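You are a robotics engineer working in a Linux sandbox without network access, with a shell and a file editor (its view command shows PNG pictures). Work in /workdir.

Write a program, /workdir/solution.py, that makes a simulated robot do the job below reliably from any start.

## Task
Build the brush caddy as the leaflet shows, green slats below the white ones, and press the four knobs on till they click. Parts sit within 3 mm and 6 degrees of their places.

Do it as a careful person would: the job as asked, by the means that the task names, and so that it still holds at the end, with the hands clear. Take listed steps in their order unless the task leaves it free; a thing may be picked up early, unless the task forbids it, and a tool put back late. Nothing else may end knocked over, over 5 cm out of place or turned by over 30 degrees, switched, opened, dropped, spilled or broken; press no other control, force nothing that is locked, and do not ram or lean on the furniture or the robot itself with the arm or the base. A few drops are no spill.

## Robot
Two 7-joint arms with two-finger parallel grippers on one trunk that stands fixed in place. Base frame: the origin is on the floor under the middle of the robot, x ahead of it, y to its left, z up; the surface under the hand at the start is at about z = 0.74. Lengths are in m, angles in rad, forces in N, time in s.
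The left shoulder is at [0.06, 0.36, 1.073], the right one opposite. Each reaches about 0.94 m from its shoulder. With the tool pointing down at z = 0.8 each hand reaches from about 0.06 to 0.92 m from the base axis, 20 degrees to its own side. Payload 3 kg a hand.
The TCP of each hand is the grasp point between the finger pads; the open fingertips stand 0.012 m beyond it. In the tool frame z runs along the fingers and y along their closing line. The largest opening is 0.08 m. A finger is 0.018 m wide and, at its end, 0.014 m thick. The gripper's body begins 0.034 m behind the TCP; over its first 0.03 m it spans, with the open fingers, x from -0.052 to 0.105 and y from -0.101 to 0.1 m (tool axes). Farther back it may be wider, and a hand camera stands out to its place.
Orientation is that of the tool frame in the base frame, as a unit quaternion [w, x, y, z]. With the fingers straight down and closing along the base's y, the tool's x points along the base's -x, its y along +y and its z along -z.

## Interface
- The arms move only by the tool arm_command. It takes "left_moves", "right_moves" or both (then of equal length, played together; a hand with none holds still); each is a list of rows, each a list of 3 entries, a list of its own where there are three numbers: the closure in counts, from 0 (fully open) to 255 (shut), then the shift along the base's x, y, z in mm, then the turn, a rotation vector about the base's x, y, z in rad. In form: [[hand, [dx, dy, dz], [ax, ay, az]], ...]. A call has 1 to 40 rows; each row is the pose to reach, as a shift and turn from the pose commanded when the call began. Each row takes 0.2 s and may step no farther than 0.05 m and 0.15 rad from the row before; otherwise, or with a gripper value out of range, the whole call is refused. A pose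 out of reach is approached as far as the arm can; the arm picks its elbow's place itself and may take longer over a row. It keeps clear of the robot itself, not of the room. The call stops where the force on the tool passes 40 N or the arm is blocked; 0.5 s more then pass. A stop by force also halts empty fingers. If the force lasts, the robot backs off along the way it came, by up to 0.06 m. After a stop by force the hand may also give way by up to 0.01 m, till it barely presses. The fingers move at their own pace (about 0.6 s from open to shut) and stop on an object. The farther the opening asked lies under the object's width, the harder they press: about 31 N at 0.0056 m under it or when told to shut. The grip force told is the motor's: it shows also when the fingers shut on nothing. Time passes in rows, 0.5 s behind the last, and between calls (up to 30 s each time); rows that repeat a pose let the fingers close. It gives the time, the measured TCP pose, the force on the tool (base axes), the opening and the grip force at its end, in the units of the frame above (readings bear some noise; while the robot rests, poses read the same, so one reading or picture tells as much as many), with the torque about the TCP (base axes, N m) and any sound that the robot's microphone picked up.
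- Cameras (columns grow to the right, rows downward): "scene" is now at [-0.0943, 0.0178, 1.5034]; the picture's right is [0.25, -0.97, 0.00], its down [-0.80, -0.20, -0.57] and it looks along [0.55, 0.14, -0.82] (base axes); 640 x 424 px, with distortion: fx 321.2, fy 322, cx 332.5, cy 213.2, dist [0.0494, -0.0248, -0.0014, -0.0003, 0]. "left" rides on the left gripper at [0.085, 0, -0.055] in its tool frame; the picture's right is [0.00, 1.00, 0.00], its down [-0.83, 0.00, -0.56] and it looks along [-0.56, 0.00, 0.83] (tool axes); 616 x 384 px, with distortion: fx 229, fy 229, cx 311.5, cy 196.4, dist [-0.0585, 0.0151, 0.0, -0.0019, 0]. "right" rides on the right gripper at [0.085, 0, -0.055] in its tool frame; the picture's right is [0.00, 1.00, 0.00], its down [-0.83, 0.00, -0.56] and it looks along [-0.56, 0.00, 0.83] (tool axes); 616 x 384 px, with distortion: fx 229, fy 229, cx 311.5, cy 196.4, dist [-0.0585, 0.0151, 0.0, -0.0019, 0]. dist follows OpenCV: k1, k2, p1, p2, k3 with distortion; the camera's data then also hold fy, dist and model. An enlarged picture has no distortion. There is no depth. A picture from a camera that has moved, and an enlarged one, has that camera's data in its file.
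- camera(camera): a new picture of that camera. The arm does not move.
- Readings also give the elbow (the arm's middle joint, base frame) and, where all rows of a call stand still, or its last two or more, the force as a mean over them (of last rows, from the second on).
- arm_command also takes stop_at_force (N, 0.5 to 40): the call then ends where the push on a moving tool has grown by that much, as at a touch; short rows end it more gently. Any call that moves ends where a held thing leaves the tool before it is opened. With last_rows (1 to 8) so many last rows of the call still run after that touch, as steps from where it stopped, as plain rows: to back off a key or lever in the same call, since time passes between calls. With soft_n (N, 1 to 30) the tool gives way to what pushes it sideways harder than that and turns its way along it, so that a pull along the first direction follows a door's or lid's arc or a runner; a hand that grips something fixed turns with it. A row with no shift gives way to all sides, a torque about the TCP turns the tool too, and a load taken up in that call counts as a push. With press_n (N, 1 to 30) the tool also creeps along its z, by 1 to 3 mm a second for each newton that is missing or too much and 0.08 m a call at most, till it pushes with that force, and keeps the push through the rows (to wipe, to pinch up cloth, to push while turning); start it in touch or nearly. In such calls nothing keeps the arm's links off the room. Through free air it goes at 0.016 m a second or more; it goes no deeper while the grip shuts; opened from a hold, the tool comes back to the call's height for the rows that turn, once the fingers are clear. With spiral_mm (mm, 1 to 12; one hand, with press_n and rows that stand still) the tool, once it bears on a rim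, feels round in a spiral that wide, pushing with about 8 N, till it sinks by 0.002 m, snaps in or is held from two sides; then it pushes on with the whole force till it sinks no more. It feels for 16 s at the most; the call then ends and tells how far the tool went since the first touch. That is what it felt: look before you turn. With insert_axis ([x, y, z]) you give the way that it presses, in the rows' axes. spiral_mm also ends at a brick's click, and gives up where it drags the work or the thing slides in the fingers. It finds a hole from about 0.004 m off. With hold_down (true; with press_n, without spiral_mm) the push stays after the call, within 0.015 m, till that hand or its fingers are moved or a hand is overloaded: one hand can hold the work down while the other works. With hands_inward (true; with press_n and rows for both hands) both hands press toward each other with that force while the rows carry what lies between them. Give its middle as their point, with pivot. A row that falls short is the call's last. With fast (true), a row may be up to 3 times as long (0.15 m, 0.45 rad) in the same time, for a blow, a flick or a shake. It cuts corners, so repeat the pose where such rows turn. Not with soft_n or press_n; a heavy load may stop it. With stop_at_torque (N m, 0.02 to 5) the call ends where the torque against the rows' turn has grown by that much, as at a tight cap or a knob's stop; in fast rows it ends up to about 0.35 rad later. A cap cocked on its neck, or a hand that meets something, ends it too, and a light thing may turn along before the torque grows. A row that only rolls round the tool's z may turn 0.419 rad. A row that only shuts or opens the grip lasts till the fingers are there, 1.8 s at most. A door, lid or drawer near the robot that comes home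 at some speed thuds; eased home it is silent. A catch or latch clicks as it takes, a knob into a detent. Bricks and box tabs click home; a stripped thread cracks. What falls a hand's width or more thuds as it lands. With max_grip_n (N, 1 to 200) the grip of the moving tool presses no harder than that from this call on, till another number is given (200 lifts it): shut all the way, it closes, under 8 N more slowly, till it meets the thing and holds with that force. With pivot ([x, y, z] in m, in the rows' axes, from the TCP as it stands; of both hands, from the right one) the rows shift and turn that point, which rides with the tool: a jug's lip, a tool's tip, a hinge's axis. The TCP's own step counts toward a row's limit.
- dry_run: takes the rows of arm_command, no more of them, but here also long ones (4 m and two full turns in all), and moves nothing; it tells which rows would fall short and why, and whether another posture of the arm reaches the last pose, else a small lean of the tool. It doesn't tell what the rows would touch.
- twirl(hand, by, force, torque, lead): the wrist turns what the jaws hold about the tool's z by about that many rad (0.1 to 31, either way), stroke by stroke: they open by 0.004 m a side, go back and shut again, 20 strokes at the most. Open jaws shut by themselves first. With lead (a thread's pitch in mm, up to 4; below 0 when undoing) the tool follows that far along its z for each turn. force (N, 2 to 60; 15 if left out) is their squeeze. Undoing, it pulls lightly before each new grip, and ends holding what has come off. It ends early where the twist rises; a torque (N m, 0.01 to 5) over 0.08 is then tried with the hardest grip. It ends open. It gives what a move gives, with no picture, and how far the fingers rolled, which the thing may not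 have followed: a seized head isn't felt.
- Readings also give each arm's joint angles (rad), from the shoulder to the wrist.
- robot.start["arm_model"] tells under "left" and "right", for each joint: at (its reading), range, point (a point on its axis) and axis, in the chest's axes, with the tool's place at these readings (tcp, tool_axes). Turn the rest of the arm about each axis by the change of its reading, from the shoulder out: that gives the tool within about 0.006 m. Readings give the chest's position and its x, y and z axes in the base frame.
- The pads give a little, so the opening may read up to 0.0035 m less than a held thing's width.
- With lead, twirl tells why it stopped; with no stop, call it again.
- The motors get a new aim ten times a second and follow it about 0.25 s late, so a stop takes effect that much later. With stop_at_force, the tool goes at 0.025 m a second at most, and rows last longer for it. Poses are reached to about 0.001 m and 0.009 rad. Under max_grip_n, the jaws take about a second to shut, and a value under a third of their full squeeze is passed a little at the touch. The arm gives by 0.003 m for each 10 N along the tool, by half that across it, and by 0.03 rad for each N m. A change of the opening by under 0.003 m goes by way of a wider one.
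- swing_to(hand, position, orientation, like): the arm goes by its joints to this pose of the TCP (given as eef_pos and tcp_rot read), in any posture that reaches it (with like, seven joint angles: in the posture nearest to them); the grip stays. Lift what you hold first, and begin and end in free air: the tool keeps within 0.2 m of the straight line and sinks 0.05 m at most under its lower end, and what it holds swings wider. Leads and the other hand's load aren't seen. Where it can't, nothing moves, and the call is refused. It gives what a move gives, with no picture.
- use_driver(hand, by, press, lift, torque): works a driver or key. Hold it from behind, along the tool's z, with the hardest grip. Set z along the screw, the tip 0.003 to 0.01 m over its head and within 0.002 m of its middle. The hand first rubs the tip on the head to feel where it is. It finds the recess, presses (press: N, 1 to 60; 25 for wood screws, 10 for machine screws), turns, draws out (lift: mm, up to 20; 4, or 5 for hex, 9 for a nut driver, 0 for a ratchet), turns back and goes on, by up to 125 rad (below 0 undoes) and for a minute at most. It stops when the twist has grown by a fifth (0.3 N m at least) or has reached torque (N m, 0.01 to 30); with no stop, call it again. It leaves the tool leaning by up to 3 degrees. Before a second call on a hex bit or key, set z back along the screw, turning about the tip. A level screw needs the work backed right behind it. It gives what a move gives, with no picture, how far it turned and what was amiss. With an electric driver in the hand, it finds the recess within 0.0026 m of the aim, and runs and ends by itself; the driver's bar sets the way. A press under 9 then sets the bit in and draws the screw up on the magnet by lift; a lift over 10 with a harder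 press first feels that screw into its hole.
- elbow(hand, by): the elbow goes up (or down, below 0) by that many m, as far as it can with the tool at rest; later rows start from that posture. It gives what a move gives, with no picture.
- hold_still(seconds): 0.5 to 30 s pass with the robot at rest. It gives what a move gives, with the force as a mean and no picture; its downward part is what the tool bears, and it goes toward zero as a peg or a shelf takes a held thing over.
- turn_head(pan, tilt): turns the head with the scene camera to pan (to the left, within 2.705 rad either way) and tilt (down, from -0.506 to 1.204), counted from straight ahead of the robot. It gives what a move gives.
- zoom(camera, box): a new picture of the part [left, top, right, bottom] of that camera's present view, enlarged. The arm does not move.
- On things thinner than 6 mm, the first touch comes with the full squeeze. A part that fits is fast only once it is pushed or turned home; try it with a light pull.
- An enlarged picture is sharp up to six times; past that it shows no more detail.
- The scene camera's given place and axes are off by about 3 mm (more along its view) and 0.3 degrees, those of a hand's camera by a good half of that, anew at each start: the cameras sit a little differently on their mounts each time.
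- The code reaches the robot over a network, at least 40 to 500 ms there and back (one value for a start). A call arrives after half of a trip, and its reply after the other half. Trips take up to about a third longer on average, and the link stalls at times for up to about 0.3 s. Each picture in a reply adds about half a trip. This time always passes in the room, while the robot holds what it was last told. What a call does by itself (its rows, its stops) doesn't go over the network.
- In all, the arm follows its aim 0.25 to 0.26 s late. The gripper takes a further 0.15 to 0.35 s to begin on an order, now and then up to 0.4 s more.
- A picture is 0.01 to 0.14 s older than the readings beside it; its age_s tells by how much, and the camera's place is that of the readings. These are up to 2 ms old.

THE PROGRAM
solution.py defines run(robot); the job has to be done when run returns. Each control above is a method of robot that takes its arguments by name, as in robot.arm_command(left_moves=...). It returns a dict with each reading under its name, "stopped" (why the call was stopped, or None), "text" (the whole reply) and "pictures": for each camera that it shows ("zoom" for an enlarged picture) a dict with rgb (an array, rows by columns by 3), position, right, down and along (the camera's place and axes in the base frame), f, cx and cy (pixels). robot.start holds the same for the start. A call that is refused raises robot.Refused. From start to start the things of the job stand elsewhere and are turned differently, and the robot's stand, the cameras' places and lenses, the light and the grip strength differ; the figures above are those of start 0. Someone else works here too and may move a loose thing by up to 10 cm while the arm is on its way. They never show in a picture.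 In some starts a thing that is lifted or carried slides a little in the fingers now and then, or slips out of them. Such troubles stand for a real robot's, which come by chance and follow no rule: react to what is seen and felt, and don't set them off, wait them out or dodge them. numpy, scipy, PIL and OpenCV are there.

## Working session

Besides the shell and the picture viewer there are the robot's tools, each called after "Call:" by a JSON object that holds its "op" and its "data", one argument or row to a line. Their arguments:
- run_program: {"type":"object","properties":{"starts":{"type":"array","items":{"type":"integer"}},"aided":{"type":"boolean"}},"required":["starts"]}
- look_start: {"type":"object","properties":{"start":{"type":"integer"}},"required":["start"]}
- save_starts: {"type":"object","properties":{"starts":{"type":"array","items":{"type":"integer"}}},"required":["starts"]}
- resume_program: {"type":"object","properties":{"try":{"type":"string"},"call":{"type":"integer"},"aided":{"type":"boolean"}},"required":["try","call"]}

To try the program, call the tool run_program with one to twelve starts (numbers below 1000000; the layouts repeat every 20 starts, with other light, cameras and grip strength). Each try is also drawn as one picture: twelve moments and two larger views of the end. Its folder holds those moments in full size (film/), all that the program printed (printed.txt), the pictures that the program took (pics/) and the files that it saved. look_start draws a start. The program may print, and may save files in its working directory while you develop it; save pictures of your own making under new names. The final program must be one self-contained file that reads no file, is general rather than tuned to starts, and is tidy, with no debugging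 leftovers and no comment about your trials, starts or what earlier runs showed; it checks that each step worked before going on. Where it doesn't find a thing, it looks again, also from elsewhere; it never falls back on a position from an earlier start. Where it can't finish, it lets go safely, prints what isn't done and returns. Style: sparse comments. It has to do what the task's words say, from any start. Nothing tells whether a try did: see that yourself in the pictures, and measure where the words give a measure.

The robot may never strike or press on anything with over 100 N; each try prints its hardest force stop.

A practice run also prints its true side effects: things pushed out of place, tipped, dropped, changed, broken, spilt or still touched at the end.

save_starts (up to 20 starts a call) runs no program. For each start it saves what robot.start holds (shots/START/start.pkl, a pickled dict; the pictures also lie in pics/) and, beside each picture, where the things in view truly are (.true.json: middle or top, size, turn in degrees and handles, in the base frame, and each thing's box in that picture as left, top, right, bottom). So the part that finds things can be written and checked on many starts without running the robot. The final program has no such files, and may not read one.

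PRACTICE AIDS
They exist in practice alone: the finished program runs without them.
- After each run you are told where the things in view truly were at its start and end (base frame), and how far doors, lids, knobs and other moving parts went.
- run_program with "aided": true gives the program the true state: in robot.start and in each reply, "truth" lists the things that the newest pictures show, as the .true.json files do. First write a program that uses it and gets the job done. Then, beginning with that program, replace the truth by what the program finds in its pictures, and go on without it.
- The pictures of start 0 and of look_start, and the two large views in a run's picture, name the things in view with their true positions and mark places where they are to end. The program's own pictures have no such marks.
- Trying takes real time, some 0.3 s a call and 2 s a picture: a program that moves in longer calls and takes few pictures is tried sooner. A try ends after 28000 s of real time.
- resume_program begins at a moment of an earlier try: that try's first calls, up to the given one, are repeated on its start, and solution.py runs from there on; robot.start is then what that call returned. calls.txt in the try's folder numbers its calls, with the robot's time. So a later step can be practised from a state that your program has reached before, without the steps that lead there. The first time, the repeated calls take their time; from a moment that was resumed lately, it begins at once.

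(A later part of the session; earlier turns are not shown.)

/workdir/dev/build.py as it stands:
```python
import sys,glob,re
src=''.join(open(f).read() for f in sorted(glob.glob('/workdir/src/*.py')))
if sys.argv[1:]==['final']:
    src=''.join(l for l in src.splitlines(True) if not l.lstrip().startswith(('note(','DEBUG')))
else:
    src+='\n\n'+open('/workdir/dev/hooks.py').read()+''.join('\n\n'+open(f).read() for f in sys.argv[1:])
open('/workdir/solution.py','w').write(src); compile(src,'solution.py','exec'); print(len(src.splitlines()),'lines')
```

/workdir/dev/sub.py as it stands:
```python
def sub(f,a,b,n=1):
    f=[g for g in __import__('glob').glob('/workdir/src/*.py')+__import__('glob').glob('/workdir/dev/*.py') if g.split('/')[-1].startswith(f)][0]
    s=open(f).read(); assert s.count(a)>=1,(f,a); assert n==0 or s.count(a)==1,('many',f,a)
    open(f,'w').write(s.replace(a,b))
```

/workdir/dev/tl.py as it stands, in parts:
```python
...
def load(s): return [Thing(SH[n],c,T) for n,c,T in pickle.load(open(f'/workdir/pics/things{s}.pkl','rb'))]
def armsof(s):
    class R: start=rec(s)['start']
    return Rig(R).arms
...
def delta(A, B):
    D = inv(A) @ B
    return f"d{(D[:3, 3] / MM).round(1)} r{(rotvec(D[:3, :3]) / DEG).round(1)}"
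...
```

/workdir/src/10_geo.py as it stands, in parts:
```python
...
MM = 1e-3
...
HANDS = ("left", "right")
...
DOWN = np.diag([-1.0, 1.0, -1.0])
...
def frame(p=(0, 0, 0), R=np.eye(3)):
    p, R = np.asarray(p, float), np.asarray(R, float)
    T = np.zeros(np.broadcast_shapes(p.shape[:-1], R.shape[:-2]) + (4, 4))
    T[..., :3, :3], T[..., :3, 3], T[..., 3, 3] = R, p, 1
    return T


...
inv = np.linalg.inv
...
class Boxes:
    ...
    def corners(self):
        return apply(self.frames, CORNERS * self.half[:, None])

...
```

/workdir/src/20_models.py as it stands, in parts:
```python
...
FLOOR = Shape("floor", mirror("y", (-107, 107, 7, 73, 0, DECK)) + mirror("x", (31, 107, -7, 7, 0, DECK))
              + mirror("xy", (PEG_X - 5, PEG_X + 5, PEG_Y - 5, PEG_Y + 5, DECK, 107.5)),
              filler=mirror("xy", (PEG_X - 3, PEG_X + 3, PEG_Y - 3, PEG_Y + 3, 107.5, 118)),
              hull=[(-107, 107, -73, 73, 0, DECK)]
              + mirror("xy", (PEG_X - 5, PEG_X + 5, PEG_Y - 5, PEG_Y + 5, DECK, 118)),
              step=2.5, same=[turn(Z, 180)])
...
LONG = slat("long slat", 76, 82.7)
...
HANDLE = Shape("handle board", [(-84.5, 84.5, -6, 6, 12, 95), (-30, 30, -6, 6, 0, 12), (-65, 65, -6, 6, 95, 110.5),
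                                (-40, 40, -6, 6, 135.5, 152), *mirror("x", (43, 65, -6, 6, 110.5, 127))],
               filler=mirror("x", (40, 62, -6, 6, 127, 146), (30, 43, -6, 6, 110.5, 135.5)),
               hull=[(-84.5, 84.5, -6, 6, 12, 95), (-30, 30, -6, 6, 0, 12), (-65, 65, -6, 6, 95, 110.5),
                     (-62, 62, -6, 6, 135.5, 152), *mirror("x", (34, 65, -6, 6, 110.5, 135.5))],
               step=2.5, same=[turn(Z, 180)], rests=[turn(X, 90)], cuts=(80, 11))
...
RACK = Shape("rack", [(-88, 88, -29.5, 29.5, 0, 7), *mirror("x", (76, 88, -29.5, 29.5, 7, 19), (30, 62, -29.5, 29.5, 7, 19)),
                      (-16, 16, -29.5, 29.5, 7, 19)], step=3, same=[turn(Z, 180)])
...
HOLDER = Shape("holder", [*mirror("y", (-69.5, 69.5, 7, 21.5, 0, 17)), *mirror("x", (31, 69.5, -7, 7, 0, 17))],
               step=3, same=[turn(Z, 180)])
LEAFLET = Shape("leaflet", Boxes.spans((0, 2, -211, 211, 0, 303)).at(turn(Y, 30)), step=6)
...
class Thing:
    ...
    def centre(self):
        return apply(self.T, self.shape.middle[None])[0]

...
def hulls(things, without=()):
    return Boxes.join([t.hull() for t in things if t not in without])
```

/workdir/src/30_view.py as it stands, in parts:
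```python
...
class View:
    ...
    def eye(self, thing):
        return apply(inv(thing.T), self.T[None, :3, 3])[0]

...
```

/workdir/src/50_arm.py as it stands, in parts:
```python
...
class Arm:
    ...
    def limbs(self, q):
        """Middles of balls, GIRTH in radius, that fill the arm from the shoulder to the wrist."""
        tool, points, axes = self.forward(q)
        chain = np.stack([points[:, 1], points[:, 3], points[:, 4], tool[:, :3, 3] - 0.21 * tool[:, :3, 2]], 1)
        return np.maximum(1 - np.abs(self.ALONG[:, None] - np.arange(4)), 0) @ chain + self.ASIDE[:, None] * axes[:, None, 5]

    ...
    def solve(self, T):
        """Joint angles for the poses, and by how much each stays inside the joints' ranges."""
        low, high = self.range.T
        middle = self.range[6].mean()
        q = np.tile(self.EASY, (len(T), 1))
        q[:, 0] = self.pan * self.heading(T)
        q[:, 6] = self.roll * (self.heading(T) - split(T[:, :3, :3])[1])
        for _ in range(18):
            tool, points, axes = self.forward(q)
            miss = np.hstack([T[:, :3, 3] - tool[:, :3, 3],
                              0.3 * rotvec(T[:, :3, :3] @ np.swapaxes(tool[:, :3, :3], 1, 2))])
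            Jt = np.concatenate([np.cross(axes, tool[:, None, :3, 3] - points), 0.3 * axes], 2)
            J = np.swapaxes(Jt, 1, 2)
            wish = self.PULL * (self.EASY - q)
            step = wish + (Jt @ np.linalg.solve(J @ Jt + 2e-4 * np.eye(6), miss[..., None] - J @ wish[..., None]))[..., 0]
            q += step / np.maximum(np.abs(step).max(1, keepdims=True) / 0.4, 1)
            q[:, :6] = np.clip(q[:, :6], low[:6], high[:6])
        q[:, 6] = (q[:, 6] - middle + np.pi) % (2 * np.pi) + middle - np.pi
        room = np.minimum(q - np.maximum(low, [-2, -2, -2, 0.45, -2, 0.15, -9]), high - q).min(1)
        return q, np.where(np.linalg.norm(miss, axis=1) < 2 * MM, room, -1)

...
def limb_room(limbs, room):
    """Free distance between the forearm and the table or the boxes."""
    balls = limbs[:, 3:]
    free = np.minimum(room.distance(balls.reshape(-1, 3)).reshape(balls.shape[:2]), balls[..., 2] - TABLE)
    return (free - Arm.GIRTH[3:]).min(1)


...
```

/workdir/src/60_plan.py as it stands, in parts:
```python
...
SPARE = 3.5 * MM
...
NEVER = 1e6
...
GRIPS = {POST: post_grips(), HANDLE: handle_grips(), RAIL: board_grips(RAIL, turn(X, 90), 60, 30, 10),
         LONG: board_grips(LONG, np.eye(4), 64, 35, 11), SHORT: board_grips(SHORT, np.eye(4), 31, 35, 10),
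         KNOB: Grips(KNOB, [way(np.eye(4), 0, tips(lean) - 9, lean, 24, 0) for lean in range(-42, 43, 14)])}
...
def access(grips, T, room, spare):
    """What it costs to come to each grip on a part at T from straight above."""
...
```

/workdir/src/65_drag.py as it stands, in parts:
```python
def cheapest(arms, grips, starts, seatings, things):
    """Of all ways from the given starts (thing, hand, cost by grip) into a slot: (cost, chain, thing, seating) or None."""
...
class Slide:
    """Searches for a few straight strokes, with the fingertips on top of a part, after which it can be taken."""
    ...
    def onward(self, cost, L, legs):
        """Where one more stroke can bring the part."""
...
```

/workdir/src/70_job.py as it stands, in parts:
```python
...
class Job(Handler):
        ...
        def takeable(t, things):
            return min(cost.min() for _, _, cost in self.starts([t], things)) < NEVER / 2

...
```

```bash
cd /workdir && cat > /tmp/a.py <<'E'
exec(open('/workdir/dev/tl.py').read())
def outline_of(things):
    P=hulls(things).corners().reshape(-1,3)[:,:2]; return cv2.convexHull(P.astype(np.float32))[:,0].astype(float)
for s,p in ((47,(.52,.38)),):
    arms=armsof(s); things=load(s); t=min(things,key=lambda t:np.linalg.norm(t.centre()[:2]-p))
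    floor=[x for x in things if x.shape is FLOOR][0]
    things=[x for x in things if x is t or x.shape in (FLOOR,HANDLE,HOLDER,RACK,LEAFLET)]
    S=Slide(arms,t,things,outline_of(load(s))); L=S.start
    n=list(S.onward(0,L,[])); print(t.T[:3,0]); print([(round(c),(inv(L)@M)[0,3].round(3)) for c,M,_ in S.takeable(n)])
    g=GRIPS[LONG]
    for d in (-22,-16,22):
        T=t.T@frame([d*MM,0,0]); a=access(g,T,S.room,SPARE); ok=np.flatnonzero(a<NEVER/2)
        for k in ok[:6]:
            print(d,delta(np.eye(4),g.T[k]),a[k].round(1),[(arms[h].solve((T@g.T[k])[None])[1].round(2),limb_room(arms[h].limbs(arms[h].solve((T@g.T[k])[None])[0]),S.room).round(3)) for h in HANDS])
E
python3 /tmp/a.py
```

```text
[ 0.24  0.97 -0.  ]
[(12, np.float64(-0.02)), (14, np.float64(-0.022)), (14, np.float64(-0.018)), (14, np.float64(-0.024)), (14, np.float64(-0.006)), (14, np.float64(-0.014)), (15, np.float64(-0.016)), (15, np.float64(0.002)), (15, np.float64(-0.004)), (17, np.float64(-0.002)), (17, np.float64(-0.012)), (17, np.float64(-0.008))]
-22 d[-53.3   0.   13.5] r[179.3  -0.   15.7] 5.0 [(array([0.12]), array([0.06])), (array([0.1]), array([0.05]))]
-22 d[-64.    0.   13.5] r[180.  -0.   0.] 4.7 [(array([0.08]), array([0.06])), (array([0.16]), array([0.06]))]
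-22 d[-70.    0.   13.5] r[180.  -0.   0.] 5.7 [(array([0.08]), array([0.06])), (array([0.15]), array([0.06]))]
-16 d[-53.3   0.   13.5] r[177.3  -0.   31.3] 4.2 [(array([0.25]), array([0.05])), (array([0.]), array([0.01]))]
-16 d[-64.    0.   13.5] r[179.3  -0.   15.7] 4.4 [(array([0.12]), array([0.06])), (array([0.1]), array([0.05]))]
-16 d[-70.    0.   13.5] r[180.  -0.   0.] 6.7 [(array([0.08]), array([0.06])), (array([0.16]), array([0.06]))]
```

```bash
cd /workdir && python3 - <<'E'
exec(open('/workdir/dev/sub.py').read())
sub('50','''        room = np.minimum(q - np.maximum(low, [-2, -2, -2, 0.45, -2, 0.15, -9]), high - q).min(1)
''','''        room = (np.minimum(q - np.maximum(low, [-2, -2, -2, 0.45, -2, 0.15, -9]), high - q) + self.SWIVEL).min(1)
''')
sub('50','''    ALONG =''','''    SWIVEL = np.array([0, 0, 0, 0, 0, 0, 0.12])  # the wrist's turn that the elbow can make up for
    ALONG =''')
E
python3 dev/build.py; python3 dev/t12.py 47
```

```text
1908 lines
47 19 s NODRAG white long slat [0.52 0.38] 0s | FAIL white long slat place[0, 1]
```

Call:
{"op": "run_program", "data": {
  "starts": [84,88,94,98,80,89]
}}

```text
start 84: the program ran to its end; ended at 573 s after 270 calls; force stops 0; side effects: cd short0 is still touched; picture: runs/017_start84/film.png
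truly, at the start (base frame, m): caddy floor middle [0.492, -0.029, 0.799], turned -120.0 degrees; grooved post middle [0.531, -0.234, 0.782], turned -15.0 degrees; grooved post middle [0.263, -0.335, 0.782], turned -86.0 degrees; grooved post middle [0.646, -0.368, 0.782], turned -115.0 degrees; grooved post middle [0.419, -0.465, 0.782], turned 124.0 degrees; long slat middle [0.357, 0.251, 0.765], turned -99.0 degrees; long slat middle [0.448, 0.237, 0.765], turned -99.0 degrees; long slat middle [0.222, 0.099, 0.746], turned 88.0 degrees; long slat middle [0.28, 0.248, 0.746], turned -80.0 degrees; short slat middle [0.467, -0.371, 0.746], turned -132.0 degrees; short slat middle [0.632, -0.452, 0.746], turned 164.0 degrees; short slat middle [0.604, -0.27, 0.746], turned 137.0 degrees; short slat middle [0.246, -0.07, 0.746], turned -92.0 degrees; handle board middle [0.567, 0.216, 0.821], turned -95.0 degrees; top rail middle [0.336, -0.067, 0.746], turned -179.0 degrees; top rail middle [0.284, -0.126, 0.746], turned -3.0 degrees
truly, at the end (base frame, m): caddy floor middle [0.493, -0.029, 0.799], turned -119.0 degrees; grooved post middle [0.397, -0.081, 0.794], turned -29.0 degrees; grooved post middle [0.487, 0.08, 0.794], turned -29.0 degrees; grooved post middle [0.498, -0.137, 0.794], turned 61.0 degrees; long slat middle [0.543, -0.058, 0.773], turned -120.0 degrees; long slat middle [0.442, 0.0, 0.773], turned -120.0 degrees; long slat middle [0.222, 0.099, 0.746], turned 88.0 degrees; long slat middle [0.28, 0.248, 0.746], turned -80.0 degrees; short slat middle [0.325, 0.125, 0.893], turned -29.0 degrees; short slat middle [0.632, -0.452, 0.746], turned 164.0 degrees; short slat middle [0.604, -0.27, 0.746], turned 137.0 degrees; short slat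 middle [0.246, -0.07, 0.746], turned -92.0 degrees; handle board middle [0.567, 0.216, 0.821], turned -95.0 degrees; top rail middle [0.336, -0.067, 0.746], turned -179.0 degrees; top rail middle [0.284, -0.126, 0.746], turned -3.0 degrees; ball knob middle [0.335, -0.544, 0.75], turned -30.0 degrees
the right hand has no free way

start 88: the program ran to its end; ended at 1094 s after 568 calls; force stops 0; side effects: cd short2 is still touched; picture: runs/017_start88/film.png
truly, at the start (base frame, m): caddy floor middle [0.476, 0.102, 0.799], turned -84.0 degrees; grooved post middle [0.565, -0.299, 0.782], turned -126.0 degrees; grooved post middle [0.491, -0.401, 0.782], turned 64.0 degrees; grooved post middle [0.732, -0.131, 0.782], turned 69.0 degrees; grooved post middle [0.258, -0.268, 0.782], turned -1.0 degrees; long slat middle [0.286, 0.308, 0.746], turned 168.0 degrees; long slat middle [0.435, 0.357, 0.765], turned -92.0 degrees; long slat middle [0.481, 0.355, 0.765], turned -92.0 degrees; long slat middle [0.389, 0.358, 0.765], turned -92.0 degrees; short slat middle [0.457, -0.225, 0.746], turned 81.0 degrees; short slat middle [0.612, -0.127, 0.746], turned 166.0 degrees; short slat middle [0.267, -0.115, 0.746], turned 18.0 degrees; short slat middle [0.411, -0.382, 0.746], turned 81.0 degrees; handle board middle [0.554, 0.336, 0.821], turned -91.0 degrees; top rail middle [0.32, 0.172, 0.746], turned -153.0 degrees; top rail middle [0.275, 0.008, 0.746], turned 0.0 degrees
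truly, at the end (base frame, m): caddy floor middle [0.475, 0.1, 0.799], turned -85.0 degrees; grooved post middle [0.409, 0.186, 0.794], turned -85.0 degrees; grooved post middle [0.426, 0.003, 0.794], turned 5.0 degrees; grooved post middle [0.542, 0.014, 0.794], turned 96.0 degrees; grooved post middle [0.524, 0.197, 0.794], turned -175.0 degrees; long slat middle [0.418, 0.094, 0.773], turned -84.0 degrees; long slat middle [0.533, 0.105, 0.773], turned 95.0 degrees; long slat middle [0.533, 0.105, 0.815], turned -84.0 degrees; long slat middle [0.418, 0.095, 0.815], turned 95.0 degrees; short slat middle [0.484, 0.008, 0.773], turned 5.0 degrees; short slat middle [0.467, 0.192, 0.773], turned 6.0 degrees; short slat middle [0.331, -0.121, 0.895], turned -155.0 degrees; short slat middle [0.411, -0.382, 0.746], turned 81.0 degrees; handle board middle [0.554, 0.336, 0.821], turned -91.0 degrees; top rail middle [0.32, 0.172, 0.746], turned -153.0 degrees; top rail middle [0.275, 0.008, 0.746], turned 0.0 degrees
the left hand has no free way

start 94: the program ran to its end; ended at 1030 s after 543 calls; force stops 0; side effects: cd short2 is still touched; picture: runs/017_start94/film.png
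truly, at the start (base frame, m): caddy floor middle [0.573, 0.06, 0.799], turned -117.0 degrees; grooved post middle [0.417, 0.011, 0.782], turned -178.0 degrees; grooved post middle [0.727, -0.412, 0.782], turned -103.0 degrees; grooved post middle [0.588, -0.311, 0.782], turned -43.0 degrees; grooved post middle [0.35, -0.241, 0.782], turned -179.0 degrees; long slat middle [0.407, 0.293, 0.765], turned -90.0 degrees; long slat middle [0.499, 0.294, 0.765], turned -90.0 degrees; long slat middle [0.545, 0.294, 0.765], turned -90.0 degrees; long slat middle [0.326, 0.191, 0.746], turned 100.0 degrees; short slat middle [0.399, -0.139, 0.765], turned -96.0 degrees; short slat middle [0.45, -0.249, 0.746], turned -16.0 degrees; short slat middle [0.73, -0.294, 0.746], turned -67.0 degrees; short slat middle [0.338, -0.354, 0.746], turned 135.0 degrees; handle board middle [0.686, 0.306, 0.821], turned -84.0 degrees; top rail middle [0.268, 0.236, 0.746], turned 179.0 degrees; top rail middle [0.318, 0.013, 0.746], turned -11.0 degrees
truly, at the end (base frame, m): caddy floor middle [0.571, 0.06, 0.799], turned -117.0 degrees; grooved post middle [0.478, 0.004, 0.794], turned -27.0 degrees; grooved post middle [0.582, -0.049, 0.794], turned 63.0 degrees; grooved post middle [0.665, 0.116, 0.794], turned 154.0 degrees; grooved post middle [0.56, 0.168, 0.794], turned -117.0 degrees; long slat middle [0.624, 0.034, 0.773], turned 63.0 degrees; long slat middle [0.519, 0.086, 0.773], turned -117.0 degrees; long slat middle [0.624, 0.033, 0.815], turned 63.0 degrees; long slat middle [0.52, 0.086, 0.815], turned -116.0 degrees; short slat middle [0.53, -0.022, 0.773], turned 153.0 degrees; short slat middle [0.612, 0.142, 0.773], turned -27.0 degrees; short slat middle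 [0.335, 0.0, 0.891], turned -31.0 degrees; short slat middle [0.53, -0.022, 0.815], turned -27.0 degrees; handle board middle [0.686, 0.306, 0.821], turned -84.0 degrees; top rail middle [0.268, 0.236, 0.746], turned 179.0 degrees; top rail middle [0.318, 0.013, 0.746], turned -11.0 degrees
the right hand has no free way

start 98: the program ran to its end; ended at 909 s after 426 calls; force stops 0; side effects: cd short1 is still touched; picture: runs/017_start98/film.png
truly, at the start (base frame, m): caddy floor middle [0.678, 0.051, 0.799], turned -125.0 degrees; grooved post middle [0.519, -0.073, 0.782], turned 72.0 degrees; grooved post middle [0.653, -0.295, 0.782], turned -119.0 degrees; grooved post middle [0.49, -0.445, 0.782], turned 52.0 degrees; grooved post middle [0.892, -0.268, 0.782], turned 58.0 degrees; long slat middle [0.508, 0.332, 0.765], turned -95.0 degrees; long slat middle [0.599, 0.325, 0.765], turned -95.0 degrees; long slat middle [0.645, 0.321, 0.765], turned -95.0 degrees; long slat middle [0.431, 0.354, 0.746], turned -111.0 degrees; short slat middle [0.466, -0.271, 0.746], turned -74.0 degrees; short slat middle [0.354, -0.163, 0.746], turned -79.0 degrees; short slat middle [0.699, -0.231, 0.746], turned -2.0 degrees; short slat middle [0.57, -0.315, 0.746], turned 99.0 degrees; handle board middle [0.719, 0.301, 0.821], turned -99.0 degrees; top rail middle [0.461, 0.107, 0.746], turned 122.0 degrees; top rail middle [0.436, -0.048, 0.746], turned 2.0 degrees
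truly, at the end (base frame, m): caddy floor middle [0.674, 0.051, 0.799], turned -125.0 degrees; grooved post middle [0.774, 0.093, 0.794], turned 145.0 degrees; grooved post middle [0.669, -0.058, 0.794], turned 57.0 degrees; grooved post middle [0.574, 0.009, 0.794], turned -31.0 degrees; grooved post middle [0.679, 0.16, 0.794], turned -35.0 degrees; long slat middle [0.626, 0.085, 0.773], turned 55.0 degrees; long slat middle [0.721, 0.018, 0.773], turned 55.0 degrees; long slat middle [0.645, 0.321, 0.765], turned -95.0 degrees; long slat middle [0.431, 0.354, 0.746], turned -111.0 degrees; short slat middle [0.424, 0.184, 0.746], turned 0.0 degrees; short slat middle [0.414, 0.002, 0.888], turned 152.0 degrees; short slat middle [0.699, -0.231, 0.746], turned -2.0 degrees; short slat middle [0.57, -0.315, 0.746], turned 99.0 degrees; handle board middle [0.719, 0.301, 0.821], turned -99.0 degrees; top rail middle [0.461, 0.107, 0.746], turned 122.0 degrees; top rail middle [0.436, -0.048, 0.746], turned 2.0 degrees
the left hand has no free way

start 80: the program ran to its end; ended at 1267 s after 721 calls; force stops 0; side effects: none; picture: runs/017_start80/film.png
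truly, at the start (base frame, m): caddy floor middle [0.423, 0.174, 0.799], turned -4.0 degrees; grooved post middle [0.416, -0.24, 0.782], turned 97.0 degrees; grooved post middle [0.564, -0.238, 0.782], turned 140.0 degrees; grooved post middle [0.452, -0.151, 0.782], turned 143.0 degrees; grooved post middle [0.365, -0.172, 0.782], turned 149.0 degrees; long slat middle [0.371, 0.542, 0.746], turned -4.0 degrees; long slat middle [0.623, 0.36, 0.746], turned -101.0 degrees; long slat middle [0.479, 0.45, 0.765], turned -90.0 degrees; long slat middle [0.457, 0.325, 0.746], turned 5.0 degrees; short slat middle [0.335, 0.026, 0.765], turned -111.0 degrees; short slat middle [0.599, 0.192, 0.746], turned 123.0 degrees; short slat middle [0.596, -0.108, 0.746], turned -57.0 degrees; short slat middle [0.278, -0.281, 0.746], turned -41.0 degrees; handle board middle [0.546, 0.463, 0.821], turned -92.0 degrees; top rail middle [0.277, 0.378, 0.746], turned 170.0 degrees; top rail middle [0.26, 0.143, 0.746], turned -3.0 degrees
truly, at the end (base frame, m): caddy floor middle [0.419, 0.178, 0.799], turned -5.0 degrees; grooved post middle [0.333, 0.244, 0.794], turned -95.0 degrees; grooved post middle [0.322, 0.129, 0.794], turned -5.0 degrees; grooved post middle [0.505, 0.112, 0.794], turned 84.0 degrees; grooved post middle [0.516, 0.228, 0.794], turned 175.0 degrees; long slat middle [0.425, 0.236, 0.773], turned 175.0 degrees; long slat middle [0.413, 0.121, 0.773], turned 175.0 degrees; long slat middle [0.414, 0.121, 0.815], turned 175.0 degrees; long slat middle [0.424, 0.236, 0.815], turned -5.0 degrees; short slat middle [0.511, 0.17, 0.773], turned 85.0 degrees; short slat middle [0.327, 0.187, 0.773], turned 85.0 degrees; short slat middle [0.511, 0.171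, 0.815], turned -95.0 degrees; short slat middle [0.328, 0.187, 0.815], turned 85.0 degrees; handle board middle [0.418, 0.178, 0.818], turned 175.0 degrees; top rail middle [0.277, 0.378, 0.746], turned 170.0 degrees; top rail middle [0.51, 0.17, 0.843], turned -6.0 degrees
the right hand has no free way

start 89: the program ran to its end; ended at 773 s after 388 calls; force stops 0; side effects: none; picture: runs/017_start89/film.png
truly, at the start (base frame, m): caddy floor middle [0.468, -0.025, 0.799], turned 0.0 degrees; grooved post middle [0.278, -0.373, 0.782], turned 12.0 degrees; grooved post middle [0.228, -0.075, 0.782], turned 91.0 degrees; grooved post middle [0.496, -0.428, 0.782], turned 87.0 degrees; grooved post middle [0.504, -0.249, 0.782], turned -67.0 degrees; long slat middle [0.35, 0.292, 0.765], turned -90.0 degrees; long slat middle [0.26, 0.344, 0.746], turned 40.0 degrees; long slat middle [0.488, 0.292, 0.765], turned -90.0 degrees; long slat middle [0.495, 0.128, 0.746], turned -25.0 degrees; short slat middle [0.268, -0.169, 0.746], turned 103.0 degrees; short slat middle [0.313, -0.441, 0.746], turned 166.0 degrees; short slat middle [0.577, -0.173, 0.746], turned 102.0 degrees; short slat middle [0.419, -0.348, 0.746], turned 6.0 degrees; handle board middle [0.567, 0.311, 0.821], turned -81.0 degrees; top rail middle [0.248, 0.179, 0.746], turned -8.0 degrees; top rail middle [0.316, -0.025, 0.746], turned 8.0 degrees
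truly, at the end (base frame, m): caddy floor middle [0.469, -0.045, 0.799], turned 10.0 degrees; grooved post middle [0.369, -0.004, 0.794], turned -80.0 degrees; grooved post middle [0.389, -0.118, 0.794], turned 9.0 degrees; grooved post middle [0.57, -0.086, 0.794], turned 100.0 degrees; grooved post middle [0.55, 0.028, 0.794], turned -171.0 degrees; long slat middle [0.48, -0.102, 0.773], turned -170.0 degrees; long slat middle [0.459, 0.013, 0.773], turned 10.0 degrees; long slat middle [0.488, 0.292, 0.765], turned -90.0 degrees; long slat middle [0.495, 0.128, 0.746], turned -25.0 degrees; short slat middle [0.268, -0.169, 0.746], turned 103.0 degrees; short slat middle [0.313, -0.441, 0.746], turned 166.0 degrees; short slat middle [0.577, -0.173, 0.746], turned 102.0 degrees; short slat middle [0.419, -0.348, 0.746], turned 6.0 degrees; handle board middle [0.567, 0.311, 0.821], turned -81.0 degrees; top rail middle [0.248, 0.179, 0.746], turned -8.0 degrees; top rail middle [0.316, -0.025, 0.746], turned 8.0 degrees
the green short slat is not where it was
```

```bash
cd /workdir; cat > dev/lg.sh <<'E'
#!/bin/bash
# dev/lg.sh RUN [pattern] : key events of a run's logs
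for d in /workdir/runs/$1*; do echo "== $(basename $d)"; grep -E "${2:-TROUBLE|GAVE|CRASH|DONE|CLEAR|DRAG|SET DOWN|gone|found|missing|aimed [1-9]|thud|pressed}" $d/log.txt | cut -c1-${W:-170}; done
E
chmod +x dev/lg.sh; dev/lg.sh 017
```

```text
== 017_start80
   17.9 c18 p8 found 24 0.58
  131.9 c71 p22   aimed 1 d[ 0.3 -0.1 -0. ] r[-0.1  0.3 -0.1]
  367.9 c198 p48   aimed 1 d[-0.2  0.2 -0.1] r[-0.1  0.   0.1]
  378.0 c206 p50   aimed 2 d[-0.3 -0.  -0.1] r[ 0.1 -0.1  0.3]
  382.0 c211 p51   aimed 3 d[-0.3 -0.1 -0.1] r[ 0.1 -0.2  0.3]
  386.1 c216 p52   aimed 4 d[0.1 0.3 0.1] r[ 0.1 -0.2  0.2]
  467.5 c260 p60   aimed 1 d[0.6 0.3 0.2] r[-0.1 -0.3  0.3]
  477.6 c268 p62   aimed 2 d[-0.1 -0.4 -0.1] r[0.3 0.1 0.1]
  534.6 c297 p68 DRAG green short slat [0.6  0.19 0.75] (6.664547413346561, [('left', array([0.61, 0.23]))])
  635.3 c353 p78   aimed 1 d[-0.5 -0.3  0.1] r[ 0.2  0.3 -0. ]
  646.1 c360 p80   aimed 2 d[ 0.3  0.7 -0.2] r[ 0.4  0.7 -0. ]
  866.9 c475 p102   aimed 1 d[ 0.1  0.  -0.1] r[-0.   0.2 -0.2]
  879.8 c483 p104   aimed 2 d[-0.4  1.  -0. ] r[ 0.3  0.  -0.1]
  884.3 c488 p105   aimed 3 d[-0.5 -0.2 -0.1] r[ 0.3  0.3 -0.2]
  888.6 c493 p106   aimed 4 d[-0.5 -0.2 -0. ] r[0.3 0.1 0.2]
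  892.8 c498 p107   aimed 5 d[0.7 0.4 0.1] r[ 0.3 -0.3  0.4]
  898.5 c504 p109   aimed 6 d[-0.2  0.2 -0. ] r[ 0.2  0.1 -0. ]
  902.8 c509 p110   aimed 7 d[-0.2 -0.5 -0. ] r[ 0.2  0.1 -0.2]
  907.3 c514 p111   aimed 8 d[-0.3  0.2  0. ] r[ 0.2 -0.1 -0.3]
  911.5 c519 p112   aimed 9 d[-0.5  0.4  0. ] r[-0.1 -0.   0.1]
  920.9 c524 p113 DRAG white long slat [0.46 0.33 0.75] (7.134529446776773, [('left', array([0.45, 0.36]))])
 1109.2 c623 p133   aimed 1 d[-0.  -0.4 -0.3] r[-0.3 -0.5  0.2]
 1116.8 c628 p134 DRAG top rail [0.28 0.38 0.75] (14.42255819162051, [('right', array([0.3 , 0.37])), ('left', array([0.3 , 0.37]))])
 1126.5 c630 p134 TROUBLE the right hand has no free way
 1146.0 c648 p142 DRAG top rail [0.28 0.38 0.75] (20.07936994629409, [('right', array([0.27, 0.32])), ('left', array([0.27, 0.31]))])
 1146.0 c648 p142 TROUBLE the right hand has no free way
 1172.3 c666 p150 DRAG top rail [0.28 0.38 0.75] None
 1172.3 c666 p150 TROUBLE there is no way to take a top rail
 1204.5 c684 p158 DRAG top rail [0.28 0.38 0.75] (20.032510012847382, [('right', array([0.27, 0.32])), ('left', array([0.27, 0.32]))])
 1213.2 c685 p158 TROUBLE the right hand has no free way
 1232.0 c703 p166 DRAG top rail [0.28 0.38 0.75] None
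 1232.0 c703 p166 TROUBLE there is no way to take a top rail
 1266.9 c721 p174 DRAG top rail [0.28 0.38 0.75] (20.01433005184528, [('right', array([0.27, 0.32])), ('left', array([0.27, 0.31]))])
 1266.9 c721 p174 TROUBLE the right hand has no free way
 1266.9 c721 p174 GAVE UP the right hand has no free way
== 017_start84
   25.3 c18 p8 found 24 0.65
  201.1 c96 p27   aimed 1 d[-0.6  0.5 -0.2] r[0.3 0.1 0.4]
  212.8 c103 p29   aimed 2 d[-0.3  0.  -0.1] r[0.1 0.2 0.1]
  218.5 c108 p30   aimed 3 d[-0.3  0.4 -0.1] r[-0.3  0.1  0.2]
  485.6 c226 p56 TROUBLE the green short slat slipped out of the right hand
  517.6 c247 p64   found green short slat [ 0.47 -0.37  0.75] [-0.  1.  0.] 0.79;
  517.6 c247 p64   missing []
  572.9 c270 p68 TROUBLE the right hand has no free way
  572.9 c270 p68 TROUBLE the right hand has no free way
  572.9 c270 p68 TROUBLE the right hand has no free way
  572.9 c270 p68 TROUBLE the right hand has no free way
  572.9 c270 p68 TROUBLE the right hand has no free way
  572.9 c270 p68 GAVE UP the right hand has no free way
== 017_start88
   21.4 c18 p8 found 24 0.58
  263.9 c128 p35 TROUBLE the left hand did not get through (None)
  473.6 c236 p60   aimed 1 d[-0.6 -0.3 -0.3] r[-0.2  0.6  0.2]
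  486.8 c244 p62   aimed 2 d[-0.1 -0.1 -0.1] r[-0.1  0.1 -0.2]
  492.3 c249 p63   aimed 3 d[ 0.4 -0.2  0.1] r[-0.2 -0.1 -0.1]
  497.0 c254 p64   aimed 4 d[-0.1 -0.5 -0.2] r[-0.1  0.3 -0.1]
  501.9 c259 p65   aimed 5 d[-0.7  0.  -0.3] r[-0.1  0.5 -0.2]
  511.6 c267 p67   aimed 6 d[-0.5  0.5 -0. ] r[-0.2  0.1  0. ]
  516.6 c272 p68   aimed 7 d[-0.2 -0.4 -0.1] r[-0.2  0.3 -0.1]
  617.8 c323 p78   aimed 1 d[-0.4 -0.6 -0. ] r[-0.2  0.3  0.2]
  624.8 c327 p78 TROUBLE the right hand did not get through (None)
  632.7 c330 p78 SET DOWN green short slat [ 0.6  -0.06  0.76] 1.08
  702.9 c369 p89 TROUBLE the green short slat slipped out of the left hand
  733.8 c390 p97   found green short slat [ 0.67 -0.1   0.76] [0. 0. 1.] 0.84;
  733.8 c390 p97   missing []
  842.0 c444 p109   aimed 1 d[-0.2 -0.2  0. ] r[-0.1 -0.  -0.2]
  852.4 c451 p111   aimed 2 d[-0.1  0.3  0. ] r[-0.2 -0.  -0.1]
  884.2 c465 p114 TROUBLE the white long slat is not where it was
 1094.2 c568 p138 TROUBLE the left hand has no free way
 1094.2 c568 p138 TROUBLE the left hand has no free way
 1094.2 c568 p138 GAVE UP the left hand has no free way
== 017_start89
   24.3 c18 p8 found 24 0.60
  109.4 c49 p16 CLEAR knob [ 0.61 -0.02  0.75] 2.09
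  128.8 c57 p18 SET DOWN knob [0.71 0.23 0.75] 2.20
  323.0 c145 p36 TROUBLE the left hand did not get through (None)
  359.1 c167 p44 TROUBLE the left hand has no free way
  425.3 c209 p58   aimed 1 d[ 0.2 -0.8  0.2] r[ 0.1  0.6 -0. ]
  442.2 c218 p60   aimed 2 d[ 0.4 -0.   0.4] r[0.1 0.3 0.1]
  447.9 c223 p61   aimed 3 d[ 0.1 -0.   0.1] r[0.3 0.4 0. ]
  453.9 c228 p62   aimed 4 d[-0.2  0.  -0.1] r[ 0.5 -0.1  0.3]
  459.7 c233 p63   aimed 5 d[-0.1 -0.6 -0. ] r[0.1 0.3 0.1]
  471.7 c241 p65   aimed 6 d[-0.1 -0.  -0.1] r[-0.  -0.1 -0.2]
  477.6 c246 p66   aimed 7 d[0.1 0.8 0.1] r[ 0.1  0.2 -0.1]
  633.6 c314 p80 TROUBLE the green short slat is not where it was
  677.9 c339 p89 TROUBLE the green short slat is not where it was
  723.7 c363 p98 TROUBLE the green short slat is not where it was
  772.6 c388 p107 TROUBLE the green short slat is not where it was
  772.6 c388 p107 GAVE UP the green short slat is not where it was
== 017_start94
   22.5 c18 p8 found 24 0.56
  295.8 c149 p40   aimed 1 d[ 0.1 -0.4  0. ] r[ 0.  -0.2 -0.1]
  311.3 c156 p42   aimed 2 d[0.4 0.2 0. ] r[-0.1 -0.5 -0. ]
  440.9 c224 p58   aimed 1 d[ 0.1 -0.1  0. ] r[ 0.1 -0.1 -0.1]
  451.1 c231 p60   aimed 2 d[ 0.2  0.1 -0. ] r[ 0.1  0.2 -0.1]
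  542.5 c280 p70   aimed 1 d[ 0.1 -0.4 -0. ] r[ 0.1  0.1 -0.1]
  552.3 c287 p72   aimed 2 d[ 0.7 -0.2  0. ] r[-0.2 -0.1  0.1]
  777.6 c396 p94   aimed 1 d[ 0.4  0.3 -0.1] r[-0.2  0.3 -0.1]
  788.5 c403 p96   aimed 2 d[-0.6 -0.4  0. ] r[-0.2  0.1 -0.3]
  818.5 c417 p99 TROUBLE the white short slat is not where it was
  863.1 c444 p109 TROUBLE the white short slat is not where it was
  907.5 c471 p119 TROUBLE the white short slat is not where it was
  952.6 c498 p129 TROUBLE the white short slat is not where it was
 1028.7 c542 p141 TROUBLE the right hand has no free way
 1030.2 c543 p141 TROUBLE the right hand has no free way
 1030.2 c543 p141 GAVE UP the right hand has no free way
== 017_start98
   24.6 c18 p8 found 24 0.61
  445.0 c199 p50   aimed 1 d[0.3 0.6 0.1] r[ 0.  -0.  -0.2]
  457.5 c206 p52   aimed 2 d[-0.2  0.3 -0. ] r[-0.3 -0.2  0. ]
  462.9 c211 p53   aimed 3 d[ 0.3 -0.1  0.2] r[-0.1 -0.3  0. ]
  468.8 c216 p54   aimed 4 d[0.5 0.8 0.3] r[-0.2 -0.7  0. ]
  520.2 c234 p57 TROUBLE the left hand has no free way
  520.2 c234 p57 SET DOWN green short slat [0.42 0.18 0.75] 1.97
  600.7 c272 p68 TROUBLE the left hand has no free way
  600.7 c272 p68 SET DOWN green short slat [ 0.42 -0.24  0.75] 1.95
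  676.9 c310 p79 TROUBLE the left hand has no free way
  676.9 c310 p79 SET DOWN green short slat [ 0.42 -0.24  0.75] 1.95
  752.2 c348 p90 TROUBLE the left hand has no free way
  752.2 c348 p90 SET DOWN green short slat [ 0.42 -0.24  0.75] 1.95
  829.7 c386 p101 TROUBLE the left hand has no free way
  829.7 c386 p101 SET DOWN green short slat [ 0.42 -0.24  0.75] 1.96
  908.9 c426 p112 TROUBLE the left hand has no free way
  908.9 c426 p112 GAVE UP the left hand has no free way
```

```bash
cd /workdir && cat > dev/cut.sh <<'E'
#!/bin/bash
# dev/cut.sh RUN t0 t1 [exclude]
awk -v a=$2 -v b=$3 '$1>=a && $1<=b' /workdir/runs/$1*/log.txt | grep -vE "${4:-XXXX}" | sed -E "s/\{'soft_n': 30, 'stop_at_force': ([0-9]+)\} row ([0-9]+) \((left|right) hand\): the force on the tool changed by a.*\| /g\1 row\2 /; s/np.float64//g; s/ +/ /g; s/\[ /[/g" | cut -c1-${W:-150}
E
chmod +x dev/cut.sh; dev/cut.sh 017_start80 345 396; dev/cut.sh 017_start80 850 921 'caddy|>'
```

```text
 347.5 c183 p45 elbow before [0.66 0.32 0.07 2.15 1.35 0.61 -0.88] [-1.74 -0.42 2.4 2.14 1.55 0.85 -0.91]
 348.6 c184 p45 elbow after [-1.91 -0.37 2.58 2.15 1.5 0.78 -0.91]
 354.4 c186 p45 travel left 21 [0.28 0.56 1.12] off 1.09 0.37 dq 2.36
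 354.4 c186 p45 ON (0.0, ['r0'], array([0., -58., 33.]))
 358.6 c188 p45 travel right 11 [0.4 0.12 0.91] off 1.46 0.56 dq 0.20
 358.6 c189 p46 caddy d[0.6 0.4 0. ] r[-0. -0. 0.] 0.83 1.00
 358.6 c189 p46 held 1 d[-0.1 0.5 0.2] r[0. -0.1 0.1] 0.98 0.98
 362.0 c192 p47 caddy d[0.1 -0.2 -0. ] r[-0. 0. 0.1] 0.92 1.00
 362.0 c192 p47 held 1 d[0.1 0. -0.2] r[-0. -0.1 0. ] 0.98 0.98
 363.2 c193 p47 aimed 0 d[0.8 0.2 0.4] r[-0.3 -0.6 -0.1]
 363.2 c194 p47 > arm_command g4 row7 None [[0.2, 0.4, -0.4]]
 364.9 c194 p47 down 78.01 of 0.00 [0.2 0.4 -0.4] [0.02 0.05 0. ] 
 366.9 c197 p48 caddy d[-0.2 0.2 0. ] r[-0. 0. 0.] 0.90 1.00
 366.9 c197 p48 held 1 d[0.1 0.1 -0.1] r[-0. -0.5 0. ] 0.98 0.98
 367.9 c198 p48 aimed 1 d[-0.2 0.2 -0.1] r[-0.1 0. 0.1]
 367.9 c199 p48 > arm_command g4 row4 None [[-0.4, 0.6, -0.3]]
 369.1 c199 p48 down 78.91 of 0.00 [-0.4 0.6 -0.3] [0.01 -0.02 -0.01] 
 370.1 c200 p48 elbow before [-0.74 -0.85 -0. 2.67 0. 1.32 -0.75] [-2.61 1.41 2.36 2.58 -0.8 1.81 0.14]
 371.2 c201 p48 elbow after [-2.84 1.21 2.43 2.61 -0.66 1.62 -0.04]
 376.9 c203 p48 travel left 20 [0.43 0.32 0.91] off 1.82 0.33 dq 1.86
 376.9 c205 p50 caddy d[0. -0.2 0. ] r[-0. 0. 0.] 0.93 0.99
 376.9 c205 p50 register d[-0.6 1. -0.5] r[0. 0.1 -0.1]
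 376.9 c205 p50 held 2 d[0.3 -0. -0.8] r[-0. -1.1 0. ] 0.90 0.90
 378.0 c206 p50 aimed 2 d[-0.3 -0. -0.1] r[0.1 -0.1 0.3]
 378.0 c207 p50 > arm_command g4 row3 None [[-0.5, 0.4, 0.4]]
 379.1 c207 p50 down 81.29 of 0.00 [-0.5 0.4 0.4] [0.01 0.02 0. ] 
 381.1 c210 p51 caddy d[0.1 0.1 -0. ] r[-0. 0. 0.] 0.92 1.00
 381.1 c210 p51 held 1 d[-0.2 -0. 0.4] r[0. -0. -0.] 0.98 0.98
 382.0 c211 p51 aimed 3 d[-0.3 -0.1 -0.1] r[0.1 -0.2 0.3]
 382.0 c212 p51 > arm_command g4 row4 None [[-0.2, -0.3, -0.5]]
 383.2 c212 p51 down 80.77 of 0.00 [-0.2 -0.3 -0.5] [0.01 0.01 -0.02] 
 385.2 c215 p52 caddy d[0.3 -0.1 0. ] r[-0. 0. 0.] 0.91 0.99
 385.2 c215 p52 held 1 d[-0. 0. 0.2] r[-0. 0. 0.] 0.98 0.98
 386.1 c216 p52 aimed 4 d[0.1 0.3 0.1] r[0.1 -0.2 0.2]
 386.1 c217 p52 > arm_command g4 row36 None [[-0.3, 0.1, 0.9]]
 394.1 c217 p52 down 0.01 of 0.00 [-0.3 0.1 0.9] [-0.01 0.06 0. ] 
 853.0 c463 p99 travel left 21 [0.28 0.56 1.12] off 1.02 0.15 dq 0.56
 853.0 c463 p99 ON (0.2, ['r0'], array([-92., 0., 75.]))
 857.8 c465 p99 travel right 15 [0.33 0.16 0.91] off 1.12 0.20 dq 0.20
 857.8 c466 p100 held 1 d[0.7 0.7 -1.7] r[0. -0. 0.1] 0.86 0.86
 861.4 c469 p101 held 1 d[0.2 0. -0.1] r[0. 0. -0.] 0.78 0.78
 862.7 c470 p101 aimed 0 d[-0.2 0.8 -0. ] r[-0. 0.1 -0.1]
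 863.9 c471 p101 down 42.15 of 0.00 [0.2 -0.2 -0.2] [0.01 0.03 -0.02] 
 865.9 c474 p102 held 1 d[0.2 -0. 0. ] r[0. 0.1 -0. ] 0.75 0.75
 866.9 c475 p102 aimed 1 d[0.1 0. -0.1] r[-0. 0.2 -0.2]
 868.3 c476 p102 down 42.42 of 0.00 [0.9 -0.1 0.3] [-0.02 0. 0.01] 
 877.4 c480 p102 travel left 30 [0.63 0.22 0.95] off 0.19 0.26 dq 0.42
 877.4 c482 p104 register d[-0.4 0.9 -0.1] r[-0. 0.1 0.1]
 877.4 c482 p104 held 2 d[-0.5 -0. 0.1] r[0. -0.6 -0. ] 0.66 0.66
 879.8 c483 p104 aimed 2 d[-0.4 1. -0. ] r[0.3 0. -0.1]
 881.2 c484 p104 down 40.97 of 0.00 [-0.3 0.4 0.4] [0.06 -0.02 -0.01] 
 883.2 c487 p105 held 1 d[0.8 0. -0.4] r[0. 0.3 -0. ] 0.81 0.81
 884.3 c488 p105 aimed 3 d[-0.5 -0.2 -0.1] r[0.3 0.3 -0.2]
 885.6 c489 p105 down 41.14 of 0.00 [0.3 0. 0. ] [0. -0.01 0.01] 
 887.6 c492 p106 held 1 d[1. 0. -0.2] r[0. 0.5 -0. ] 0.77 0.77
 888.6 c493 p106 aimed 4 d[-0.5 -0.2 -0. ] r[0.3 0.1 0.2]
 889.8 c494 p106 down 43.99 of 0.00 [0.4 -0.4 0.7] [0.03 -0.02 -0.03] 
 891.8 c497 p107 held 1 d[-0. -0. -0.1] r[0. -0. -0.] 0.76 0.76
 892.8 c498 p107 aimed 5 d[0.7 0.4 0.1] r[0.3 -0.3 0.4]
 894.2 c499 p107 down 43.61 of 0.00 [0.5 -0.7 0.3] [0.01 -0.02 -0.02] 
 896.2 c503 p109 register d[-0.4 0.7 -0.1] r[-0. 0.1 0.1]
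 896.2 c503 p109 held 2 d[-1.5 0. 0.9] r[0. -0.6 0. ] 0.62 0.62
 898.5 c504 p109 aimed 6 d[-0.2 0.2 -0. ] r[0.2 0.1 -0. ]
 899.8 c505 p109 down 42.70 of 0.00 [-0.9 -0.3 -0.5] [0.02 0.03 -0.02] 
 901.8 c508 p110 held 1 d[0.5 0. -0.9] r[0. -0. 0.] 0.81 0.81
 902.8 c509 p110 aimed 7 d[-0.2 -0.5 -0. ] r[0.2 0.1 -0.2]
 904.2 c510 p110 down 41.77 of 0.00 [0.3 -0.4 -0.2] [0. -0.02 0.01] 
 906.2 c513 p111 held 1 d[-0.1 -0. -0.1] r[0. -0.2 -0. ] 0.82 0.82
 907.3 c514 p111 aimed 8 d[-0.3 0.2 0. ] r[0.2 -0.1 -0.3]
 908.5 c515 p111 down 44.00 of 0.00 [-0.9 -0.3 -0.2] [0.01 0.01 0.02] 
 910.5 c518 p112 held 1 d[-0.1 0. 0. ] r[0. -0.2 0. ] 0.83 0.83
 911.5 c519 p112 aimed 9 d[-0.5 0.4 0. ] r[-0.1 -0. 0.1]
 916.3 c520 p112 down 2.13 of 0.00 [0. -0.7 0.5] [0.06 0. 0.01] 
 920.9 c524 p113 seated d[-0. -0.1 0.2] r[0. 0. -0.] 0.97
 920.9 c524 p113 DRAG white long slat [0.46 0.33 0.75] (7.134529446776773, [('left', array([0.45, 0.36]))])
```

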